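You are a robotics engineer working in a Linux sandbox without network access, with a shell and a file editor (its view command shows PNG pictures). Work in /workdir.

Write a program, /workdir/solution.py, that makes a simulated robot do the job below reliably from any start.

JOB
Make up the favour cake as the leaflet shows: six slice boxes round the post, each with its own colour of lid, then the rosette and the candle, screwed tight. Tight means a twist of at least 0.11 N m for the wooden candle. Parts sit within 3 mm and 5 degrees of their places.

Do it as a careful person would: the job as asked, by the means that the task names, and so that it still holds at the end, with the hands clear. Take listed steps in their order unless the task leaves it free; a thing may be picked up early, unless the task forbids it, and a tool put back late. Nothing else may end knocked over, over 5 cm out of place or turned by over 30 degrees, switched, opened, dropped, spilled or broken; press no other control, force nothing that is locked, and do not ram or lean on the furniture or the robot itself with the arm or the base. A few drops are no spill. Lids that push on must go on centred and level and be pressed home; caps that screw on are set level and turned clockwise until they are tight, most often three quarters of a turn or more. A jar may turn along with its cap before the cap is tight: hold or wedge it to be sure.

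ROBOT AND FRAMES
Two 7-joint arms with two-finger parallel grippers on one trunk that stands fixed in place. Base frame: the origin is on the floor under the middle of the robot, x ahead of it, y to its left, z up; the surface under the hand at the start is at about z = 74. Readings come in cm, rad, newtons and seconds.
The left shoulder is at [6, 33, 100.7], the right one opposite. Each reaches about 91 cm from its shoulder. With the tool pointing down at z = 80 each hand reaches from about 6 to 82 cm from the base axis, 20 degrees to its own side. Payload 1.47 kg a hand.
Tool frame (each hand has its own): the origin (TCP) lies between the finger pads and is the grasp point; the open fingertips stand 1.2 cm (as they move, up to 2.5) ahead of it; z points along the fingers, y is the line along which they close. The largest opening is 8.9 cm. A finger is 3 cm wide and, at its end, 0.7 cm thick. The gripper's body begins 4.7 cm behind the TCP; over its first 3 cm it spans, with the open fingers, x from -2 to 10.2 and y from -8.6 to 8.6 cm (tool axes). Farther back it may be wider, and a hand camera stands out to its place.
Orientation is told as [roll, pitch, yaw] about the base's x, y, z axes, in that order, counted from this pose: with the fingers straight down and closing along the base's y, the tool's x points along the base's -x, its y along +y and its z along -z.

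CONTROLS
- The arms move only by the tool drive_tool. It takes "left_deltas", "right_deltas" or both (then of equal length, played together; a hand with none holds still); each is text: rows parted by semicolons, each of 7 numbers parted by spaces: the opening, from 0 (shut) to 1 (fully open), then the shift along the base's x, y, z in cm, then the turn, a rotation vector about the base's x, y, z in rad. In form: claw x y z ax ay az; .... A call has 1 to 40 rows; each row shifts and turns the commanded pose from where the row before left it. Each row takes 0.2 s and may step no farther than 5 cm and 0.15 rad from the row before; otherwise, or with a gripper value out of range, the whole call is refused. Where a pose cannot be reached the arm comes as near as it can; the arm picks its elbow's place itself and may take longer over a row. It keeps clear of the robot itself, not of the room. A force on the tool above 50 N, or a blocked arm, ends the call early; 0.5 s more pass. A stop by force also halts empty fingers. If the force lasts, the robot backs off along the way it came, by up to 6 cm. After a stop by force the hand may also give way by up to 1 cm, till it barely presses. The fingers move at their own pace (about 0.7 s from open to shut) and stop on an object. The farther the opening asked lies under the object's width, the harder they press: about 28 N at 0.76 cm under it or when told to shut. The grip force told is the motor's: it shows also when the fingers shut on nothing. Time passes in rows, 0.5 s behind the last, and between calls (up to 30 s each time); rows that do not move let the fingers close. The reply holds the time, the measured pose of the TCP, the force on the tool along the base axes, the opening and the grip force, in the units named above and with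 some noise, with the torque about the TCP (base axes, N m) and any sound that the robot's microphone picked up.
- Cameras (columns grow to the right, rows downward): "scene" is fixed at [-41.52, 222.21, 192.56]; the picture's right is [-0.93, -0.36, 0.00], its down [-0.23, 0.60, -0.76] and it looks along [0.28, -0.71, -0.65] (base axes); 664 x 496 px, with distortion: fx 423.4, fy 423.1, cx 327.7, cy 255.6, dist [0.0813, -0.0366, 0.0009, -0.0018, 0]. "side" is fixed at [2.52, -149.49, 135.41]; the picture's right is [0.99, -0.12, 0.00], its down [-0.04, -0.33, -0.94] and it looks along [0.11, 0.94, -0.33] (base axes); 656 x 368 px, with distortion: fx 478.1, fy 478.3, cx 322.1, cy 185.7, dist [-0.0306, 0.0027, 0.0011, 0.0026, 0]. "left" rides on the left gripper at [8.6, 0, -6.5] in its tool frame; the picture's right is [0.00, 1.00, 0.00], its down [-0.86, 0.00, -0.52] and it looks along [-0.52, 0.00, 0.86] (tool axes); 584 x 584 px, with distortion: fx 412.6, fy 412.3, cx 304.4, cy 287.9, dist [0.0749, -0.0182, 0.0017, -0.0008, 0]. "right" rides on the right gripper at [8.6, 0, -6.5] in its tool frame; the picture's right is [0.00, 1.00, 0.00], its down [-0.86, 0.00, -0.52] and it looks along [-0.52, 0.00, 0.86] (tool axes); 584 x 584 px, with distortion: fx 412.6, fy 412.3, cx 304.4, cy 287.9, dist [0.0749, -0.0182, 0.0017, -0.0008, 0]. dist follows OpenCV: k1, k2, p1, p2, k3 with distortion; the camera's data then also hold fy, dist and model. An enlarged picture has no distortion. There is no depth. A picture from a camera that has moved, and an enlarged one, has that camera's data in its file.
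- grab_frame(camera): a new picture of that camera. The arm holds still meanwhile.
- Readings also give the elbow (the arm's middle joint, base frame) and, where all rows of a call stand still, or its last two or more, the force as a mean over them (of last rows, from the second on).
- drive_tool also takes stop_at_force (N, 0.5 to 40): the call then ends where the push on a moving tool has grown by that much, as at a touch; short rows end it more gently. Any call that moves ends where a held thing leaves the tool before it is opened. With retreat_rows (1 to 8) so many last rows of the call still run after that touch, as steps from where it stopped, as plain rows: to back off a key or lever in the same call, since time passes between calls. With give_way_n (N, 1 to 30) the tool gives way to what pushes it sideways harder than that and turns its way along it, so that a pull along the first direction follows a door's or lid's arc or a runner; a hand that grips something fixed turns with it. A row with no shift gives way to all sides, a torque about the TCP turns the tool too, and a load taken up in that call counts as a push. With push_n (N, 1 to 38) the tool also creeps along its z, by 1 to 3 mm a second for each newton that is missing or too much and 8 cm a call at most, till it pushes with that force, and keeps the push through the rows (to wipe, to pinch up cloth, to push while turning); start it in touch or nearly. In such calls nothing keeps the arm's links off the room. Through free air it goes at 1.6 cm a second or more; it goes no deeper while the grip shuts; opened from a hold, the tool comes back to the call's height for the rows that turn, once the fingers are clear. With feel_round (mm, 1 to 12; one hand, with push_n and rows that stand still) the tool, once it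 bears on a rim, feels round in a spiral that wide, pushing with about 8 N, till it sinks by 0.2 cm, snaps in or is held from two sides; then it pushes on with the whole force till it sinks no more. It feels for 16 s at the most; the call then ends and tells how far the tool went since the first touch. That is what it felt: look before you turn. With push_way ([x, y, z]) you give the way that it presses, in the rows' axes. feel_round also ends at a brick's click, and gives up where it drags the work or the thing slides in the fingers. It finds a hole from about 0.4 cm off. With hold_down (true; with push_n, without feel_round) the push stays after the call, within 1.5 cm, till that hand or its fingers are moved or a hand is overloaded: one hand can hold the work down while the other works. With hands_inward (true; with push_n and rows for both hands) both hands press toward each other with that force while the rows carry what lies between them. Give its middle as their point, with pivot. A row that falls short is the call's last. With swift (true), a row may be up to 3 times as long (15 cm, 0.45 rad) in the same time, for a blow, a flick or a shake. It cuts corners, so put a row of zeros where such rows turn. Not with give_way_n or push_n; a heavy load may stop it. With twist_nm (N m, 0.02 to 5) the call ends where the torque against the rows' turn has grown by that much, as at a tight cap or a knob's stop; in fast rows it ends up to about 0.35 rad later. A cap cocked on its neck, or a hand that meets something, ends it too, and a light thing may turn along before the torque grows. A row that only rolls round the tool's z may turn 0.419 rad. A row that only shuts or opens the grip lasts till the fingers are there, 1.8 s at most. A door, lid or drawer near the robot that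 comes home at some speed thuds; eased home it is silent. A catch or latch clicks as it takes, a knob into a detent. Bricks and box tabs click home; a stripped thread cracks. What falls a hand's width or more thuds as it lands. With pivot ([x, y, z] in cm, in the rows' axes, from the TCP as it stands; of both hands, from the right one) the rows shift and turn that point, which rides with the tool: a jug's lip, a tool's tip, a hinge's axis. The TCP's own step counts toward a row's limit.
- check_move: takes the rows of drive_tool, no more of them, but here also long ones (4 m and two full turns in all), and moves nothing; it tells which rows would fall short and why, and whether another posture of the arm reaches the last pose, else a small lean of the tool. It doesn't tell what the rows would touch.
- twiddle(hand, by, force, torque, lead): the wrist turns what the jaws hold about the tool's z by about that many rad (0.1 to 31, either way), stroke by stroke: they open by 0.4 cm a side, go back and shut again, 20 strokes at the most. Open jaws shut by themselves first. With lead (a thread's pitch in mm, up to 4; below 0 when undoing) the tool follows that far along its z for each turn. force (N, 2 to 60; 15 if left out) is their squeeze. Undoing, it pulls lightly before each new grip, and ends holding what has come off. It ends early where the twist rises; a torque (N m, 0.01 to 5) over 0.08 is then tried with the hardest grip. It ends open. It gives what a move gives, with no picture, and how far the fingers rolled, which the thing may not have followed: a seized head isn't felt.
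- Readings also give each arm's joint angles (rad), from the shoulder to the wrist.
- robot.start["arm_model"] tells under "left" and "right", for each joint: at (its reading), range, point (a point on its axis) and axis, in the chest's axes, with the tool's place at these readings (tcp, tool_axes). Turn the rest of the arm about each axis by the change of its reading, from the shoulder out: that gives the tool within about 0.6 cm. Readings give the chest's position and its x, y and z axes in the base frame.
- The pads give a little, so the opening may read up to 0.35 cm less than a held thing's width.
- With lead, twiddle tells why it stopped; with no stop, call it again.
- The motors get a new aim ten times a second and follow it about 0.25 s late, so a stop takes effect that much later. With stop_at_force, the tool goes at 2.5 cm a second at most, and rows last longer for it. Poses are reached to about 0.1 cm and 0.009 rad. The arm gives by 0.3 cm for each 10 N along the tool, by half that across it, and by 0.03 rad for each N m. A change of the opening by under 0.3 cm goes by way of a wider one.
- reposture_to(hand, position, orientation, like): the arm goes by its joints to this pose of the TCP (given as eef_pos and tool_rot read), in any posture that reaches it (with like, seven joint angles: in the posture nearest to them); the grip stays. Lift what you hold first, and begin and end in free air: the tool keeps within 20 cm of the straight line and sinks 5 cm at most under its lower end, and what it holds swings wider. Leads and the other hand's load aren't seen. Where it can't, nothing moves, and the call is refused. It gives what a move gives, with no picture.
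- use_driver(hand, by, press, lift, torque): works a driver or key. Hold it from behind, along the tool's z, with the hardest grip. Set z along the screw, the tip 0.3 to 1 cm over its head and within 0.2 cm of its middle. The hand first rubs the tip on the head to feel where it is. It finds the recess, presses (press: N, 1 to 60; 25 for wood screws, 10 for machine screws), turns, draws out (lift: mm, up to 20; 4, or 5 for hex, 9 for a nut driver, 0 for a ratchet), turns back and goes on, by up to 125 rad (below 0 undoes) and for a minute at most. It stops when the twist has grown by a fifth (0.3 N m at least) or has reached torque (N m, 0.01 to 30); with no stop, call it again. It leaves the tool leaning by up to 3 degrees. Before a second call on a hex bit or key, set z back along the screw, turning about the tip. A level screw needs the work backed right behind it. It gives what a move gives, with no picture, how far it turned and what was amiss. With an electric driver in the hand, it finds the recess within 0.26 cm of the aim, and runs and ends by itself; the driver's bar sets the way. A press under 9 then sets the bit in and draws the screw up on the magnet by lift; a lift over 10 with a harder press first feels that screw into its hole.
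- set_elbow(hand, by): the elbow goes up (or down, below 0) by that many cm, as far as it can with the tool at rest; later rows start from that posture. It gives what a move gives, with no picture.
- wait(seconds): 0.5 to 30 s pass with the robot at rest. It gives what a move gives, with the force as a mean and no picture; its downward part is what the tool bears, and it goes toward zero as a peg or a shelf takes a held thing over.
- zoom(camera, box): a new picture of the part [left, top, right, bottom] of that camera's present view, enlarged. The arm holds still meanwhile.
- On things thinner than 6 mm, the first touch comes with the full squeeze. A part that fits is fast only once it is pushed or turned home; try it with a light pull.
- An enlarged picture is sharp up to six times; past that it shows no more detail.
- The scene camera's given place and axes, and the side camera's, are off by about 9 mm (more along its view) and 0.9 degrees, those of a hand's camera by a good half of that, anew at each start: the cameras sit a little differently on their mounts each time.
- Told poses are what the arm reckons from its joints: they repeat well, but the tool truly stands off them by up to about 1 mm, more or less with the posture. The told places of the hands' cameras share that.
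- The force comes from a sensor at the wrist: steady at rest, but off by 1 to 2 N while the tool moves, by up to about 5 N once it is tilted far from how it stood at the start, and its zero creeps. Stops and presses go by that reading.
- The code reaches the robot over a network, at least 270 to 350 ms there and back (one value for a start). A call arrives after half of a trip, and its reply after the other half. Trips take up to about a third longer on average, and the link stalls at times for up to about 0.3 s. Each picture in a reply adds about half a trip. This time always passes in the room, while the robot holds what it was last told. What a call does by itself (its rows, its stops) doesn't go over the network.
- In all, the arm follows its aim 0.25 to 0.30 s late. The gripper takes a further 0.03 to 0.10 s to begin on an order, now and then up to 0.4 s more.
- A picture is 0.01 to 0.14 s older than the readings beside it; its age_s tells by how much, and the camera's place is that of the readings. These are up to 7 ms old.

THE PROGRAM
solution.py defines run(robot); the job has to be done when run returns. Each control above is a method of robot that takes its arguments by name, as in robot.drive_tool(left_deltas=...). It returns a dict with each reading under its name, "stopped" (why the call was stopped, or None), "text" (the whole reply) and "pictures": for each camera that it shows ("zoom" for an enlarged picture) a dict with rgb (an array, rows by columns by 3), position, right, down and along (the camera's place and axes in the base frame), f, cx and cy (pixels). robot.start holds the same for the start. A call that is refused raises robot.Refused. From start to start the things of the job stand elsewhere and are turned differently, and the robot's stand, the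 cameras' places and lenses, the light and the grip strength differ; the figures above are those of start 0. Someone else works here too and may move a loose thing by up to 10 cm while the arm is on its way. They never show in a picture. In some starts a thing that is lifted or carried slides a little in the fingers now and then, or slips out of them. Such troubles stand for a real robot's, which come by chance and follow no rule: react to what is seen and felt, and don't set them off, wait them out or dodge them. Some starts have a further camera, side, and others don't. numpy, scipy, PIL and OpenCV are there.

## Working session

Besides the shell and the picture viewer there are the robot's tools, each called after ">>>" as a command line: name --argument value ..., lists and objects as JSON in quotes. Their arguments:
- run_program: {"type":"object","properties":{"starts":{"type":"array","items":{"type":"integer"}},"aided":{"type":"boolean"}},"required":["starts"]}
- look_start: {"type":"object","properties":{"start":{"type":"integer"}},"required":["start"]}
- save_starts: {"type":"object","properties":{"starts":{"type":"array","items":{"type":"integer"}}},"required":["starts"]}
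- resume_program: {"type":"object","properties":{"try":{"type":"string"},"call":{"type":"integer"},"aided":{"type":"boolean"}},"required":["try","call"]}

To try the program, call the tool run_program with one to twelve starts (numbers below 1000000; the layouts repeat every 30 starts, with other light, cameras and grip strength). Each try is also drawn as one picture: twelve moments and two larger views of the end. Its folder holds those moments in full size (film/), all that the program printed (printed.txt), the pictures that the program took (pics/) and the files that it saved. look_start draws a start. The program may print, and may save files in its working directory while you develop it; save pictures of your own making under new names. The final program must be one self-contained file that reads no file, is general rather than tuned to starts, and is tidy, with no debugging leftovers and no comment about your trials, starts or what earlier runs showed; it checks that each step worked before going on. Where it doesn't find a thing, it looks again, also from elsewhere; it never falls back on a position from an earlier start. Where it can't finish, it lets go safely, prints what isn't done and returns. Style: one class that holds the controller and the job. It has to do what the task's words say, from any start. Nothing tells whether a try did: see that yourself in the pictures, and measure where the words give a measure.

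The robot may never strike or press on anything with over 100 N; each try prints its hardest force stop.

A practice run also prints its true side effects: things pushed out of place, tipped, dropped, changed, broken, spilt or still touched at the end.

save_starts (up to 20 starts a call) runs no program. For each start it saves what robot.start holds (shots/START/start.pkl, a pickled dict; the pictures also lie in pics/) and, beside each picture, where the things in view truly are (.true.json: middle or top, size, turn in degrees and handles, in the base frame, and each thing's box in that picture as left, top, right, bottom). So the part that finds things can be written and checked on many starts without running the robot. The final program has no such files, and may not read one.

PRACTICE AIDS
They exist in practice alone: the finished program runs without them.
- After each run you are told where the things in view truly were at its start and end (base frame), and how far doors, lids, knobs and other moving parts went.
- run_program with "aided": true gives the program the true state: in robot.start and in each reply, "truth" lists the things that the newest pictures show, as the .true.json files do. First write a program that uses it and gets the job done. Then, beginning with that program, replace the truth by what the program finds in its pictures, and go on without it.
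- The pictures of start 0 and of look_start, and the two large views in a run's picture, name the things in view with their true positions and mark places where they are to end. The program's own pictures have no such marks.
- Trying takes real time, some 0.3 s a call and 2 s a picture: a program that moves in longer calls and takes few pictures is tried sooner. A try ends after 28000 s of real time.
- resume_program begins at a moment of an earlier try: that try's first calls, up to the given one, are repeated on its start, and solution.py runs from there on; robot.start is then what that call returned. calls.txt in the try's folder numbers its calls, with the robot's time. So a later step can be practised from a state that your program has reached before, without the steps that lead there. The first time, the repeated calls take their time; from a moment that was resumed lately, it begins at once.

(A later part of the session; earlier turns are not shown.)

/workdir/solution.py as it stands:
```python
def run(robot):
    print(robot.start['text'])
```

```bash
cd /workdir; cat dev/src/d_world.py
```

```text
    # ---------------------------------------------------------------- keeping track

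    def missing(self):
        """The kinds of part of which fewer are known than the cake needs."""
        have = [(part.kind, part.colour) for part in self.known()]
        return sorted({kind for kind, colour, count in STOCK if have.count((kind, colour)) < count})

    def forget(self, part):
        self.loose = [other for other in self.loose if other is not part]

    def move_cake(self, motion):
        """Shift the cake by a measured motion, keeping it flat on the table."""
        pose = motion @ self.cake[0].pose
        pose = frame((*pose[:2, 3], self.table), heading(pose))
        for part in self.cake:
            part.pose = pose @ part.seat

    def locate_cake(self, view):
        """Measure the cake where it was last seen, else look for it in the whole picture."""
        others = self.known(*self.cake)
        fit = self.fit_resting(view, self.cake, others, 0.3, 0.03)
        if fit.score > GOOD_FIT:
            self.move_cake(fit.motion)
            return True
        turns = wrap(around(36)) if len(self.cake) > 1 else TURNS["board"] - np.pi / 6
        for group, _ in self.discover(view, [(self.cake, turns)], others, least_seen=0.3):
            self.move_cake(group[0].pose @ inv(self.cake[0].pose))
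            return True
        return False

    def review(self, view):
        """Strike the loose parts that a picture shows to be gone, and add those that it shows new."""
        for part in self.loose:
            if self.within(view, self.project(view, middle(part))[0]):
                seen, suits = self.appraise(view, [part], self.known(part))
                if seen > 0.7 and suits < 0.4:
                    self.forget(part)
        models = [([new_part(kind, frame((0, 0, self.table)))], TURNS[kind])
                  for kind in self.missing()]
        if models:
            self.loose += [group[0] for group, _ in self.discover(view, models, self.known())]
        self.chart(view)

    def chart(self, view):
        """Add a picture to the map of how tall the things are that stand about beside the parts."""
        cells = np.stack(np.indices(MAP_SHAPE), -1).reshape(-1, 2)
        ground = np.c_[MAP_CORNER + (cells + 0.5) * MAP_CELL, np.full(len(cells), self.table)]
        pixels, depth = self.project(view, ground)
        shown = np.flatnonzero(self.within(view, pixels) & (depth < 55))
        x, y = (pixels[shown] / 2).astype(int).T
        like = self.likeness(view)[y, x]
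        clear = ~self.covered(view, [view.fingers])[y, x]
        self.free.flat[shown] |= clear & (like[:, SURFACE["cloth"]] > 0.3)
        self.pale.flat[shown] |= clear & (like[:, SURFACE["white"]] > 0.4)
        for part in self.known():
            self.free.flat[distance(part, ground + [0, 0, 0.2]) < 2] = True
        square = lambda side: np.ones((side, side), np.uint8)
        taken = cv2.morphologyEx((~self.free).astype(np.uint8), cv2.MORPH_OPEN, square(3))
        leaflet = taken & cv2.morphologyEx(self.pale.astype(np.uint8), cv2.MORPH_CLOSE, square(7))
        leaflet = taken & cv2.dilate(cv2.morphologyEx(leaflet, cv2.MORPH_OPEN, square(11)), square(5))
        heights = 4.0 * taken
        for row in range(1, MAP_SHAPE[0]):
            slope = np.clip(heights[row - 1] + 1.75 * MAP_CELL, 3, 25)
            heights[row] = np.where(leaflet[row], slope, heights[row])
        self.heights = cv2.dilate(heights, square(3))

    def overview(self, x, y):
        """Look straight down on a place of the table, as nearly as a hand can."""
        stays = self.hand is not None and y * SIDE[self.hand] > -8
        self.take_over(self.hand if stays else HANDS[int(y < 0)])
        self.opening[self.hand] = FULL_OPENING
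        self.travel(self.looking_down(np.clip(x, 34, 78), np.clip(y, -54, 54)))
        return self.look()

    @staticmethod
    def looking_down(x, y):
        rotation = pointing(np.pi, CAMERA_TILT)
        return frame([x, y, SURVEY_HEIGHT] - rotation @ CAMERA_PLACE, rotation=rotation)

    def survey(self, offset=0.0):
        """Yield pictures that cover the table."""
        for hand in HANDS[::-1] if self.hand == HANDS[1] else HANDS:
            for x, y in SURVEY:
                yield self.overview(x - offset, (y + offset) * SIDE[hand])

    def search(self, spot):
        """Look round a place till the cake and all parts are known, then all over the table."""
        x, y = spot[:2]
        for dx, dy in ((-3, 0), (-10, 10), (4, -10)):
            self.take_stock(self.overview(x + dx, y + dy))
            if not self.missing():
                return

    def search_all(self, wanted):
        for offset in (0, 7):
            for view in self.survey(offset):
                self.take_stock(view)
                if wanted():
                    return

    def take_stock(self, view):
        if self.appraise(view, self.cake, self.loose)[0] > 0.5:
            self.locate_cake(view)
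        self.review(view)

    def get_to_know_the_table(self):
        """Find the board, true up both cameras on it, then find the parts and what stands about."""
        views, model = [], ([new_part("board", frame((0, 0, self.table)))], TURNS["board"])
        for offset in (0, 7):
            views += self.survey(offset)
            found = [pair for view in views for pair in self.discover(view, [model], [])]
            if found:
                break
        else:
            raise RuntimeError("the cake board is nowhere to be seen")
        board = max(found, key=lambda pair: pair[1].score * pair[1].seen)[0][0]
        board.pose = frame(board.pose[:3, 3], (heading(board.pose) + 2) % (np.pi / 3) - 2)
        board.seat, self.cake = np.eye(4), [board]
        for view in views:
            self.chart(view)
        for hand in (self.hand, HANDS[self.hand == HANDS[0]]):
            self.take_over(hand)
            self.calibrate()
        self.free[:] = self.pale[:] = False
        for view in views:
            self.review(view)

    def calibrate(self):
        """Find how the working hand's camera truly sits, from views of the board all round."""
        board = self.cake[0]
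        for _ in range(2):
            shots = []
            for swing, away in ((0, 36), (1.5, 23), (0, 21), (-1.5, 23), (0.8, 28), (-0.8, 28)):
                pose = self.viewpoint(board.pose[:3, 3], swing, away)
                if pose is None or len(shots) == 4:
                    continue
                self.travel(pose)
                view, group = self.look(), [board]
                for doubt in ((0.8, 0.8, 0.5, 0.015, 0.015, 0.03), (0.3, 0.3, 0.5, 0.03, 0.03, 0.02)):
                    fit = self.fit(view, group, [], group[0].pose, doubt)
                    group = shifted(group, fit.motion)
                if fit.score < GOOD_FIT:
                    self.locate_cake(view)
                    continue
                shots.append((view.told, inv(self.camera(view)) @ group[0].pose))
                misfit = self.solve_camera(shots)
            if len(shots) > 2 and misfit < 4:
                return
        raise RuntimeError(f"the {self.hand} camera's pictures of the board do not agree")

    def solve_camera(self, shots):
        """Set the camera's error and the board's place so that all shots agree; give the misfit."""
        board = self.cake[0]

        def misfits(values):
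            pose = board.pose @ frame((*values[6:8], values[9]), values[8])
            gaps = [twist_of(inv(pose) @ told @ pose_of(values[:6]) @ seen) for told, seen in shots]
            return np.r_[(np.array(gaps) / [0.05, 0.05, 0.08, 0.005, 0.005, 0.004]).ravel(),
                         values[:3] / 0.5, values[3:6] / 0.012, values[9] / 0.03]

        solved = least_squares(misfits, np.zeros(10))
        self.camera_error[self.hand] = pose_of(solved.x[:6])
        self.move_cake(board.pose @ frame((*solved.x[6:8], 0), solved.x[8]) @ inv(board.pose))
        return np.abs(solved.fun[:-7]).max()

    def viewpoint(self, spot, swing, away):
        """A free pose in reach from which the camera sees a spot, swung round from straight on."""
        yaw = self.bearing(self.hand, spot) + np.pi + swing
        for lean in (0.1, 0.3, CAMERA_TILT, 0.75):
            rotation = pointing(yaw, lean)
            sight = rotation @ [-np.sin(CAMERA_TILT - 0.12), 0, np.cos(CAMERA_TILT - 0.12)]
            pose = frame(spot - away * sight - rotation @ CAMERA_PLACE, rotation=rotation)
            points = apply(pose, hand_points(FULL_OPENING))
            if self.slack(self.hand, pose) > 1 and self.clearance(points, self.known()) > 2.5:
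                return pose
        return None
```

```bash
cd /workdir; cat dev/src/e_motion.py
```

```text
    # ---------------------------------------------------------------- moving

    def reading(self, name):
        return self.state[f"{self.hand}_{name}"]

    def width(self):
        return self.reading("grip_width")

    def tool(self):
        rotation = Rotation.from_euler("xyz", self.reading("tool_rot")).as_matrix()
        return frame(self.reading("eef_pos"), rotation=rotation @ TOOL_DOWN)

    @staticmethod
    def bearing(hand, place):
        return np.arctan2(*(place - SHOULDER[hand])[1::-1])

    def coordinates(self, hand, pose, roll=0.0):
        """A pose as place, lean and yaw, with the yaw counted the way that the wrist can turn."""
        rotation = pose[:3, :3] @ TOOL_DOWN
        lean = unit(np.array([-rotation[1, 2], rotation[0, 2], 0])) * tilt(rotation)
        usual = self.bearing(hand, pose[:3, 3]) + SIDE[hand] * (np.pi + roll - 0.25)
        return np.r_[pose[:3, 3], lean[:2], usual + wrap(heading(turn(-lean) @ rotation) - usual)]

    def slack(self, hand, pose):
        """How far a pose is within the arm's reach and the wrist's range; below zero if outside."""
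        wrist = apply(pose, (0, 0, -24.7)) - SHOULDER[hand]
        along = wrist @ pose[:3, 2]
        reach = 64 - np.hypot(along, np.sqrt(wrist @ wrist - along ** 2) - 7.6)
        yaw = SIDE[hand] * (self.coordinates(hand, pose)[5] - self.bearing(hand, pose[:3, 3]))
        return min(reach, 10 * (yaw - 0.3), 10 * (2 * np.pi - 0.8 - yaw), SIDE[hand] * pose[1, 3] + 28)

    def poses_along(self, path, step, swing=0.14):
        """The poses from the tool's present one through those of a path, in even steps."""
        marks = [self.coordinates(self.hand, self.tool(), self.reading("joint angles")[6])]
        for pose in path:
            start, end = marks[-1], self.coordinates(self.hand, pose)
            way = end - start
            count = int(max(norm(way[:3]) / step, (norm(way[3:5]) + abs(way[5])) / swing) + 0.98)
            marks += list(np.linspace(start, end, count + 1)[1:])
        marks = np.array(marks)
        poses = np.tile(np.eye(4), (len(marks), 1, 1))
        poses[:, :3, 3] = marks[:, :3]
        poses[:, :3, :3] = (turn(np.c_[marks[:, 3:5], np.zeros(len(marks))])
                            @ turn(marks[:, 5:] * [0, 0, 1]) @ TOOL_DOWN)
        return poses

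    def drive(self, rows, **options):
        """Send rows to the working hand; tell why they were stopped, if they were."""
        claw = self.opening[self.hand] / FULL_OPENING
        for first in range(0, len(rows), 40):
            text = "; ".join(" ".join(f"{value:.5f}" for value in (claw, *row))
                             for row in rows[first:first + 40])
            self.state = self.robot.drive_tool(**{f"{self.hand}_deltas": text}, **options)
            if self.held:
                self.held.pose = self.tool() @ inv(self.grasp)
            if self.state["stopped"]:
                break
        return self.state["stopped"]

    def move(self, *path, step=4.0, **options):
        """Move along a path; tell whether the tool got to its end."""
        for _ in range(1 if options else 3):
            poses = self.poses_along(path, step)
            turns = Rotation.from_matrix(poses[1:, :3, :3] @ poses[:-1, :3, :3].transpose(0, 2, 1)
                                         ).as_rotvec() if len(poses) > 1 else np.zeros((0, 3))
            if self.drive([*np.c_[np.diff(poses[:, :3, 3], axis=0), turns], np.zeros(6)], **options):
                return False
            miss, path = twist_of(inv(path[-1]) @ self.tool()), path[-1:]
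            if norm(miss[:3]) < 0.13 and norm(miss[3:]) < 0.012 or norm(miss[:3]) > 3:
                break
        return norm(miss[:3]) < 0.3 and norm(miss[3:]) < 0.03

    def creep(self, *path, force=4.0, step=0.5):
        """Move slowly and stop at a touch; tell whether the tool got to the end untouched."""
        return self.move(*path, step=step, stop_at_force=force)

    def grip(self, opening):
        self.opening[self.hand] = opening
        self.drive([np.zeros(6)] * 2)

    def clearance(self, points, parts):
        """The least gap from the points to the parts, the table and what else stands on it."""
        x, y = np.clip((points[:, :2] - MAP_CORNER) // MAP_CELL, 0, np.array(MAP_SHAPE) - 1).astype(int).T
        above = points[:, 2] - self.table
        least = np.where(self.heights[x, y] > 0, above - self.heights[x, y], 3 * above).min()
        for part in parts:
            near = ((points - middle(part)) ** 2).sum(1) < (part.mesh.radius + 3) ** 2
            if near.any():
                least = min(least, distance(part, points[near]).min())
        return least

    def travel(self, goal):
        """Go to a pose by the lowest way that is clear, nearer to the robot if need be."""
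        start, parts = self.tool(), self.known(self.held)
        points = np.r_[hand_points(round(self.width(), 1)),
                       hand_points(round(self.opening[self.hand] or self.width(), 1))]
        if self.held:
            points = np.r_[points, apply(inv(self.grasp), self.held.mesh.points)]
        best = (-np.inf, None)
        for rise, back in sorted(product(range(0, 30), (0, 10, 20)), key=lambda way: way[0] + 0.7 * way[1]):
            level = min(start[2, 3], goal[2, 3]) + rise
            first, last = (raised(pose, max(0, level - pose[2, 3])) for pose in (start, goal))
            inner = [frame((-np.clip(pose[0, 3] - 40, 0, back), 0, 0)) @ pose for pose in (first, last)]
            path = [first, *inner, last]
            poses = self.poses_along(path, 1.5, 0.12)
            poses = poses[np.argmax(poses[:, 2, 3] > first[2, 3] - 0.05):]
            swept = points @ poses[:, :3, :3].transpose(0, 2, 1) + poses[:, None, :3, 3]
            gap = self.clearance(swept.reshape(-1, 3), parts)
            if gap > best[0] + 0.05 and min(self.slack(self.hand, pose) for pose in (first, last)) > min(
                    -1, self.slack(self.hand, start) - 1):
                best = (gap, path)
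                if gap > 1.5:
                    break
        if best[0] < 0.3:
            raise RuntimeError("there is no clear way for the hand")
        return self.move(*best[1], goal, step=3.0 if self.held else 4.5)

    def park(self):
        self.opening[self.hand] = FULL_OPENING
        self.travel(self.looking_down(PARK[0], PARK[1] * SIDE[self.hand]))

    def take_over(self, hand):
        """Make this the working hand, with the other one out of its way."""
        if hand != self.hand:
            self.hand = HANDS[hand == HANDS[0]]
            self.park()
            self.hand = hand

    # ---------------------------------------------------------------- planning

    @staticmethod
    @lru_cache(None)
    def grasps(kind):
        """The ways to hold a part, as poses of the tool in its frame, the plainest first."""
        found = []
        for lean in np.radians([0, 10, -10, 20, -20, 30, -30, 40, -40, 48, -48]):
            slant = abs(np.sin(lean))
            if kind == "box":
                aside = -1.2 * np.sin(lean)
                sites = [((SLICE_MIDDLE + 2.345 * np.cos(wall), 2.345 * np.sin(wall), 2 + 0.9 * slant),
                          wall + side * np.pi / 2, 0.5 * bool(wall))
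                         for wall in around(3) for side in (1, -1)]
            else:
                aside = 0 if kind == "candle" else -np.clip(2.5 * lean, -0.9, 0.9)
                x, z = {"lid": (1, 1.75), "rosette": (0, 0.5), "candle": (0, 1.8)}[kind]
                sites = [((x, 0, z + (1.55 - abs(aside)) * slant), yaw, 0) for yaw in around(24)]
            for place, yaw, cost in sites:
                rotation = pointing(yaw, lean)
                pose = frame(place - rotation @ [aside, 0, fingertip(HELD_WIDTH[kind])], rotation=rotation)
                found.append(Record(pose=pose, lean=abs(lean), cost=cost + 10 * abs(lean)))
        return sorted(found, key=lambda grasp: grasp.cost)

    def margin(self, hand, part, pose):
        """How safely a hand can come to a pose and leave it again; below zero if it cannot."""
        slack = min(self.slack(hand, pose), self.slack(hand, raised(pose, 7)))
        if slack < 0:
            return slack
        points = hand_points(OPEN_WIDTH[part.kind])
        swept = np.concatenate([apply(pose, points - [0, 0, back]) for back in (0, 0.7, 3, 6)])
        return min(slack / 3 + 0.1, self.clearance(swept, self.known(part)) - 0.3, 1.2)

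    def plan(self, part, goals, most_lean):
        """The best hand, grasp and goal to take a part to one of the goals, or None."""
        best = None
        for grasp, hand in product(self.grasps(part.kind), HANDS):
            start = part.pose @ grasp.pose
            cost = (grasp.cost + 0.01 * norm(start[:3, 3] - SHOULDER[hand]) + 0.2 * (hand != self.hand)
                    + 2 * sum(hand == other and norm(start - pose) < 2 for other, pose in self.failed))
            if grasp.lean > most_lean or best and cost > best.cost:
                continue
            first = self.margin(hand, part, start)
            for number, goal in enumerate(goals if first >= 0 else []):
                end = goal @ grasp.pose
                swing = abs(self.coordinates(hand, end)[5] - self.coordinates(hand, start)[5])
                total = cost + 0.15 * swing + 0.03 * norm(end[:3, 3] - start[:3, 3]) + 1.2 - first
                if best and total > best.cost:
                    continue
                last = self.margin(hand, part, end)
                if last >= 0 and (not best or total + 1.2 - last < best.cost):
                    best = Record(hand=hand, grasp=grasp.pose, goal=number, cost=total + 1.2 - last)
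        return best

    def free_spots(self, part):
        """Open places on the cloth where a part could stand in easy reach, the nearest first."""
        room = cv2.distanceTransform((self.heights == 0).astype(np.uint8), cv2.DIST_L2, 5) * MAP_CELL
        spots = []
        for x, y in product(range(32, 68, 3), range(-48, 49, 3)):
            spot = np.array([x, y, self.table])
            gap = min([room[tuple(((spot[:2] - MAP_CORNER) // MAP_CELL).astype(int))]] + [
                norm(spot - middle(other)) - other.mesh.radius for other in self.known(part)])
            if gap > part.mesh.radius + 1:
                spots.append((norm(spot - part.pose[:3, 3]) - 2 * min(gap - part.mesh.radius, 4), x, y))
        return [np.array([x, y, self.table]) for _, x, y in sorted(spots)]

    def plan_stopover(self, part, goals, most_lean):
        """A plan that sets a part down where it can be grasped afresh for one of the goals."""
        for spot in self.free_spots(part)[:20]:
            for yaw in heading(part.pose) + np.array([0, 0.7, -0.7, 1.5, -1.5, 2.3, -2.3]):
                stopover, start = frame(spot, yaw), part.pose
                part.pose = stopover
                onward = self.plan(part, goals, min(most_lean, 0.2))
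                part.pose = start
                plan = onward and self.plan(part, [stopover], np.pi)
                if plan:
                    return plan, stopover
        return None, None
```

```bash
cd /workdir; cat dev/src/f_job.py; cat dev/src/z_debug.py; cat dev/build.sh dev/resume.sh dev/brief.sh
```

```text
    # ---------------------------------------------------------------- handling

    def holding(self):
        return abs(self.width() - HELD_WIDTH[self.held.kind]) < 0.3

    def withdraw(self, way=HOVER):
        """Draw the hand back along its fingers."""
        self.move(self.tool() @ frame((0, 0, -way)), step=2.0)

    def release(self):
        """Open the fingers and draw them back; the part that they held is loose again."""
        part, self.held = self.held, None
        self.loose.append(part)
        self.grip(OPEN_WIDTH[part.kind])
        self.withdraw()
        return part

    def measure_held(self, view):
        """Measure how the held part sits in the fingers; tell whether it was seen there."""
        part = self.held
        if not self.holding():
            return False
        others, pads = self.known(part), self.tool() @ frame((0, 0, fingertip(self.width()) - 0.7))
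        spin = {"box": 0.015, "lid": 0.03, "rosette": 0.1, "candle": 0.001}[part.kind]
        best = self.fit(view, [part], others, pads, (0.05, 0.05, 0.05, 0.008, 0.01, spin))
        for doubt in ((0.15, 0.06, 0.4, 0.01, 0.08, 2 * spin), (0.5, 0.1, 0.8, 0.03, 0.3, 5 * spin)):
            fit = self.fit(view, [part], others, pads, doubt)
            if fit.support > best.support + 0.05:
                best = fit
            if best.score > 0.75:
                break
        if best.score < GOOD_FIT:
            return False
        part.pose = best.motion @ part.pose
        self.grasp = inv(part.pose) @ self.tool()
        return True

    def pick(self, part, plan):
        """Take a part up as planned; tell whether it is in the hand."""
        self.take_over(plan.hand)
        self.opening[self.hand] = OPEN_WIDTH[part.kind]
        planned = part.pose @ plan.grasp
        if not self.travel(planned @ frame((0, 0, -HOVER))):
            self.failed.append((self.hand, planned))
            return False
        view, others = self.look(), self.known(part)
        fit = self.fit_loose(view, part, others, 0.3, 0.06)
        if fit.score < GOOD_FIT:
            self.forget(part)
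            self.review(view)
            return False
        part.pose, colour = fit.motion @ part.pose, part.colour
        part.colour = self.colour_of(view, part, others) or colour
        self.review(view)
        pose = part.pose @ plan.grasp
        if part.colour != colour or norm(pose - planned) > 1.5 or self.margin(self.hand, part, pose) < -0.15:
            return False
        if self.move(pose @ frame((0, 0, -5)), step=2.0) and self.creep(pose):
            self.grip(0)
            self.forget(part)
            self.held, self.grasp = part, plan.grasp
            if self.holding() and self.move(raised(pose, 2.5), step=1.0) and self.measure_held(self.look()):
                return True
            self.creep(pose)
            self.release()
        else:
            self.failed.append((self.hand, planned))
            self.withdraw()
        self.forget(part)
        self.review(self.look())
        return False

    def put_down(self, goal):
        """Stand the held part on the table."""
        if self.travel(raised(goal, 2.5) @ self.grasp) and self.measure_held(self.look()):
            self.creep(raised(goal, -0.3) @ self.grasp, force=3.0, step=0.3)
            self.release().pose = goal
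            return True
        return False

    def get_rid(self):
        """End a carry that went wrong: set the part down if it is still held, else look for it."""
        part = self.held
        if self.width() > 0.3:
            self.move(raised(self.tool(), 3), step=1.0)
            for spot in self.free_spots(part):
                goals = [frame(spot, heading(part.pose) + yaw) for yaw in (0, 0.8, -0.8)]
                goals = [goal for goal in goals if self.margin(self.hand, part, goal @ self.grasp) > 0.2]
                if goals and self.travel(raised(goals[0], 3) @ self.grasp):
                    self.creep(raised(goals[0], -1) @ self.grasp, force=3.0, step=0.3)
                    break
                if self.width() < 0.3:
                    break
        self.forget(self.release())
        self.search(middle(part))

    def find_cake_again(self):
        """Look for the cake from higher up, with the part in the hand."""
        for _ in range(2):
            if self.move(raised(self.tool(), 8), step=2.0) and self.locate_cake(self.look()):
                return True
        return False

    def off_seat(self, part, seat):
        """How far a part is from a place on the cake: across, in height and in angle."""
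        miss = inv(self.cake[0].pose @ seat) @ part.pose
        angle = norm(twist_of(miss)[3:]) if part.colour else tilt(miss)
        return norm(miss[:2, 3]), miss[2, 3], angle

    def line_up(self, seat, offset, first):
        """Bring the held part to a place near its seat, correcting by sight."""
        part = self.held
        for _ in range(4):
            if not part.colour:
                seat[:3, :3] = turn([0, 0, heading(part.pose) - heading(self.cake[0].pose)]) if not first else seat[:3, :3]
            goal = self.cake[0].pose @ seat @ frame(offset) @ self.grasp
            if self.margin(self.hand, part, self.cake[0].pose @ seat @ self.grasp) < -0.3:
                return False
            if not (self.travel(goal) if first else self.creep(goal)):
                return False
            view = self.look()
            if not self.measure_held(view):
                return False
            if not self.locate_cake(view):
                if not self.find_cake_again():
                    return False
                return None
            across, height, angle = self.off_seat(part, seat @ frame(offset))
            if across < (0.6 if first else 0.07) and abs(height) < 0.3 and angle < (0.1 if first else 0.02):
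                break
            if not first and across > 1:
                return None
        return True

    def insert(self, seat):
        """Take the held part to its seat and press it home; tell whether it is there."""
        part = self.held
        far, near = WAY_IN[part.kind]
        for _ in range(4):
            lined_up = self.line_up(seat, far, True) and self.line_up(seat, near, False)
            if lined_up is False:
                return False
            if lined_up:
                home = self.cake[0].pose @ seat @ self.grasp
                self.creep(raised(home, min(near[2], 1.1)) if part.colour else raised(home, near[2]),
                           raised(home, -0.2), force=3.5, step=0.25)
                if part.kind == "lid" or self.tool()[2, 3] > home[2, 3] + 0.2:
                    self.creep(raised(home, -0.4), force=8.0, step=0.2)
                view = self.look()
                if not self.measure_held(view):
                    return False
                if self.locate_cake(view):
                    across, height, angle = self.off_seat(part, seat)
                    if across < 0.22 and -0.4 < height < 0.2 and angle < 0.06:
                        return True
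                self.move(raised(self.tool(), near[2]), step=0.5)
        return False

    def settle(self, step, part, seat, view):
        """Check by a picture that a part that was let go sits in its seat, and book it there."""
        if not self.locate_cake(view):
            return False
        others = self.known(part)
        part.pose = self.cake[0].pose @ seat
        fit = self.fit(view, [part], others, part.pose, (0.15, 0.15, 0.2, 0.03, 0.03, 0.04))
        part.pose = fit.motion @ part.pose
        across, height, angle = self.off_seat(part, seat)
        if fit.score < GOOD_FIT or across > 0.25 or not -0.4 < height < 0.22 or angle > 0.07:
            return False
        part.pose = self.cake[0].pose @ seat
        part.pose = self.fit_resting(view, [part], others, 0.08, 0.02).motion @ part.pose
        placed = inv(self.cake[0].pose) @ part.pose
        part.seat = frame((*placed[:2, 3], seat[2, 3]), heading(placed))
        self.forget(part)
        self.cake.append(part)
        step.part = part
        return True

    # ---------------------------------------------------------------- the job

    def seats(self, step):
        """The poses on the board in which the part of a step may sit."""
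        if step.kind == "box":
            return [frame(yaw=step.pocket * np.pi / 3) @ frame(SEAT["box"])]
        if step.kind == "lid":
            box = next(other for other in self.steps if other.pocket == step.pocket).part
            return [box.seat @ frame(SEAT["lid"])]
        return [frame(SEAT[step.kind], yaw) for yaw in around(8)]

    def suitable(self, step):
        return [part for part in self.loose if (part.kind, part.colour) == (step.kind, step.colour)]

    def attempt(self, step):
        """Make one try at a step of the leaflet."""
        if not self.suitable(step):
            self.search_all(lambda: self.suitable(step))
        seats = self.seats(step)
        goals = [self.cake[0].pose @ seat for seat in seats]
        most_lean = 0.01 if step.kind == "candle" else 0.36
        plans = [(self.plan(part, goals, most_lean), part) for part in self.suitable(step)]
        plan, part = min((pair for pair in plans if pair[0]), key=lambda pair: pair[0].cost, default=(None, None))
        stopover = None
        for other in [] if plan else self.suitable(step):
            (plan, stopover), part = self.plan_stopover(other, goals, most_lean), other
            if plan:
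                break
        if not plan:
            raise RuntimeError(f"no {name_of(step)} can be seen in reach")
        if not self.pick(part, plan):
            if self.missing():
                self.search(middle(part))
        elif not (self.insert(seats[plan.goal]) if stopover is None else self.put_down(stopover)):
            self.get_rid()
        elif stopover is None:
            self.release()
            if not self.settle(step, part, seats[plan.goal], self.look()):
                self.forget(part)
                self.search(middle(part))

    def take_candle(self, candle):
        """Close the fingers on the candle where it stands on the cake; tell whether they hold it."""
        above = next(grasp.pose for grasp in self.grasps("candle"))
        ways = [(hand, candle.pose @ frame(yaw=yaw) @ above) for hand in HANDS for yaw in around(12)]
        hand, pose = max(ways, key=lambda way: (way[0] == self.hand) + min(
            5, *(self.slack(way[0], way[1] @ frame((0, 0, -back), yaw))
                 for back, yaw in ((HOVER, 0), (0, -1.2), (0, 1.2)))))
        self.take_over(hand)
        self.opening[hand], grasp = OPEN_WIDTH["candle"], inv(candle.pose) @ pose
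        if not (self.travel(raised(pose, HOVER)) and self.locate_cake(self.look())):
            self.search(middle(candle))
            return False
        if norm(candle.pose @ grasp - pose) > 1:
            return False
        pose = candle.pose @ grasp
        if self.move(raised(pose, 6.5), step=2.0) and self.creep(pose):
            self.grip(0)
            return abs(self.width() - HELD_WIDTH["candle"]) < 0.3
        return False

    def twist_home(self):
        """Turn the candle till it resists, then tighten it with the cake pressed to the table."""
        for _ in range(8):
            self.state = self.robot.twiddle(hand=self.hand, by=12, force=15, torque=0.07,
                                            lead=THREAD_PITCH_MM)
            if self.state["stopped"]:
                self.grip(0)
                if self.width() < HELD_WIDTH["candle"] - 0.3:
                    return False
                self.drive([np.zeros(6)] * 4, push_n=10)
                stop = self.drive([[0, 0, 0, 0, 0, -0.03]] * 36, push_n=10, twist_nm=TIGHT_NM + 0.025)
                if stop and "torque" in stop:
                    return True
                self.state = self.robot.twiddle(hand=self.hand, by=0.6, force=60, torque=TIGHT_NM + 0.04,
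                                                lead=THREAD_PITCH_MM)
                if "rose to the torque" in (self.state["stopped"] or ""):
                    return True
        return False

    def screw_candle(self):
        candle = self.steps[-1].part
        for _ in range(TRIES):
            self.tight = self.take_candle(candle) and self.twist_home()
            self.grip(OPEN_WIDTH["candle"])
            self.move(raised(self.tool(), max(0, candle.pose[2, 3] + 13 - self.tool()[2, 3])), step=2.0)
            if self.tight:
                candle.seat = raised(candle.seat, -0.7)
                candle.pose = self.cake[0].pose @ candle.seat
                view = self.look()
                self.locate_cake(view)
                for step in self.steps[6:]:
                    self.fit(view, [step.part], self.known(step.part), step.part.pose, (0.15, 0.15, 0.3, 0.03, 0.03, 0.04))
                return

    def run(self):
        try:
            self.get_to_know_the_table()
            for step in self.steps:
                while step.part is None:
                    step.tries += 1
                    if step.tries > TRIES:
                        raise RuntimeError(f"the {name_of(step)} would not go on")
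                    self.attempt(step)
            self.screw_candle()
            self.park()
        except (RuntimeError, self.robot.Refused) as trouble:
            print(f"Stopped: {trouble}.")
        for step in self.steps:
            if step.part is None:
                print(f"Not done: the {name_of(step)}.")


def name_of(step):
    return f"{step.colour} {step.kind}" if step.colour else step.kind


def run(robot):
    CakeMaker(robot).run()


import pickle, time, traceback, os, copy, zlib, base64
_LOG=open('log.txt','w',buffering=1)
def dprint(*a): print(*a,file=_LOG)
class Dbg(CakeMaker):
    def __init__(s, robot):
        super().__init__(robot); s.log=[]; s.snaps=[]; s.tr=None; s.cpu=time.process_time()
    def say(s,*a): dprint('%6.1f c%-3d'%(s.state['time_s'],s.robot.n),*a)
    def truth(s):
        t=s.robot.last.get('truth')
        if t is None: return None
        t=t['things'] if isinstance(t,dict) else t
        return t
    def cmp(s,part):
        t=s.tr
        if not t: return ''
        c=[x for x in t if x['name'].split()[-1]==part.kind]
        if not c: return 'notruth'
        m=middle(part); x=min(c,key=lambda x:norm(np.array(x['centre'])-m))
        per={'board':60,'rosette':1e-3,'candle':1e-3}.get(part.kind,360)
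        return '[%s err %s yaw %.1f tilt %.1f/%s]'%(x['name'][:5],(m-x['centre']).round(2),(np.degrees(heading(part.pose))-x['yaw']+per/2)%per-per/2,np.degrees(tilt(part.pose)),x['tilt'])
    def look(s):
        v=super().look(); s.tr=s.truth() or s.tr
        pic=dict(s.robot.last['pictures'][s.hand]); pic['rgb']=cv2.imencode('.png',pic['rgb'])[1]
        cp=lambda P:[dict(kind=p.kind,colour=p.colour,pose=p.pose.copy(),seat=p.seat) for p in P]
        s.log.append(dict(name=traceback.extract_stack()[-2].name,n=s.robot.n,hand=s.hand,pic=pic,tool=s.tool(),width=s.width(),truth=s.truth(),cam=s.camera_error[s.hand].copy(),cake=cp(s.cake),loose=cp(s.loose),held=cp([s.held] if s.held else []),gain=s.colour_gain[s.hand],table=s.table))
        v.id=len(s.log)-1; s.say('look #%d'%v.id,s.log[-1]['name'],s.hand); return v
    def fit(s,view,group,others,axes,doubt):
        f=super().fit(view,group,others,axes,doubt); who=[x.name for x in traceback.extract_stack()[-6:-1]]
        if 'confirm' not in who: dprint('         fit %s%s sup %.2f suits %.2f seen %.2f d=%s'%(group[0].kind,'+%d'%(len(group)-1) if len(group)>1 else '',f.support,f.suits,f.seen,twist_of(inv(axes)@f.motion@axes).round(3).tolist()),s.cmp(shifted(group,f.motion)[0]))
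        return f
    def discover(s,view,*a,**k):
        for g,f in super().discover(view,*a,**k):
            s.say('found in #%d'%view.id,g[0].kind,g[0].colour,g[0].pose[:3,3].round(1),'tilt %.0f sup %.2f suits %.2f seen %.2f'%(np.degrees(tilt(g[0].pose)),f.support,f.suits,f.seen),s.cmp(g[0])); yield g,f
    def drive(s,rows,**k):
        r=super().drive(rows,**k); snd=[l for l in s.state['text'].split('\n') if 'sound' in l.lower() or 'hear' in l.lower()]
        s.say('drive',s.hand[0],len(rows),k or '',s.reading('eef_pos'),'F',s.reading('force'),'Tz',s.reading('wrist_torque')[2],'yaw',s.reading('tool_rot')[2],'ff',s.reading('finger_force'),'w',s.width(),('STOP '+r[:110]) if r else '',snd or ''); return r
    def move(s,*path,**k):
        r=super().move(*path,**k)
        if not r: s.say('MISS',(s.tool()[:3,3]-path[-1][:3,3]).round(2),'%.3f'%norm(twist_of(inv(path[-1])@s.tool())[3:]))
        return r
    def snap(s,name):
        d={k:v for k,v in vars(s).items() if k not in('robot','state','log','tr','cpu','snaps')}
        d=copy.deepcopy(d,{id(part_mesh(k)):k for k in SHAPES})
        s.snaps.append((s.robot.n,name,zlib.compress(pickle.dumps(d)))); s.say('SNAP',len(s.snaps)-1,name)
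    def attempt(s,step): s.snap(name_of(step)); return super().attempt(step)
    def screw_candle(s): s.snap('screw'); return super().screw_candle()
    def get_to_know_the_table(s):
        if not RESUME: return super().get_to_know_the_table()
        n,d=RESUME; d=pickle.loads(zlib.decompress(base64.b64decode(d))); vars(s).update(d); s.robot.n=n
        for p in s.known(): p.mesh=part_mesh(p.kind)
        for st in s.steps: st.tries=max(0,st.tries-1)
        s.state=s.robot.wait(seconds=0.5)
RESUME=None
def _wrap(name,fmt):
    inner=getattr(Dbg,name)
    def f(s,*a,**k):
        t=time.process_time(); r=inner(s,*a,**k); s.say(name.upper(),fmt(s,r,*a),'cpu %.1f'%(time.process_time()-t)); return r
    setattr(Dbg,name,f)
_wrap('solve_camera',lambda s,r,sh:'%d misfit %.1f %s %s'%(len(sh),r,twist_of(s.camera_error[s.hand]).round(3).tolist(),s.cmp(s.cake[0])))
_wrap('pick',lambda s,r,p,pl:'%s %s %s lean %.0f cost %.1f -> %s'%(p.colour,p.kind,pl.hand,np.degrees(np.pi-tilt(pl.grasp)),pl.cost,r))
for _n in('insert','put_down','get_rid','search','search_all','find_cake_again','screw_candle','take_candle','twist_home'): _wrap(_n,lambda s,r,*a:'-> %s missing %s'%(r,s.missing()))
_wrap('get_to_know_the_table',lambda s,r:'missing %s n=%d'%(s.missing(),len(s.loose)))
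_wrap('plan_stopover',lambda s,r,*a:'%s'%(r[1][:3,3] if r[0] else None))
_wrap('settle',lambda s,r,st,p,seat,v:'%s %s off %s %s'%(name_of(st),r,np.round(s.off_seat(p,seat),3),s.cmp(p)))
def _off(s,part,seat):
    r=CakeMaker.off_seat(s,part,seat); dprint('         off',np.round(r,3)); return r
Dbg.off_seat=_off
class Count:
    def __init__(s,r): s.r=r; s.n=0; s.start=r.start; s.Refused=r.Refused
    def __getattr__(s,name):
        def f(**k):
            s.n+=1; s.last=getattr(s.r,name)(**k)
            if name=='twiddle': dprint('%6.1f c%-3d'%(s.last['time_s'],s.n),'TWIDDLE',k,s.last[k['hand']+'_eef_pos'],s.last[k['hand']+'_tool_rot'],repr(s.last['stopped']),s.last['text'].split('\n')[-4:])
            return s.last
        return f
def run(robot):
    j=Dbg(Count(robot))
    try: j.run()
    except Exception: traceback.print_exc(file=__import__('sys').stdout)
    finally:
        pickle.dump(dict(log=j.log,snaps=j.snaps,heights=j.heights,free=j.free,pale=j.pale),open('log.pkl','wb')); print(j.state['time_s'],'END cpu %.0f'%(time.process_time()-j.cpu),[st.tries for st in j.steps],[int(st.part is not None) for st in j.steps],j.tight)
#!/bin/sh
cd /workdir; if [ "$1" = final ]; then cat dev/src/[a-y]_*.py > solution.py; else cat dev/src/[a-z]_*.py > solution.py; fi; python -m py_compile solution.py && wc -l solution.py
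#!/bin/sh
# usage: resume.sh RUNDIR SNAPINDEX
cd /workdir; sh dev/build.sh; python - "$1" "$2" <<'PY'
import sys,pickle,base64
n,name,d=pickle.load(open('runs/%s/log.pkl'%sys.argv[1],'rb'))['snaps'][int(sys.argv[2])]
open('solution.py','a').write('\nRESUME=(%d,%r)\n'%(n,base64.b64encode(d).decode())); print('resume at call',n,name)
PY
#!/bin/sh
grep -v "^         fit\|^         off" /workdir/runs/$1/log.txt | grep -v " drive .*[0-9]  $" | grep -v "look #\|force on the tool changed by as much" | sed -n '/SNAP/,$p' | cut -c1-${2:-170}
```

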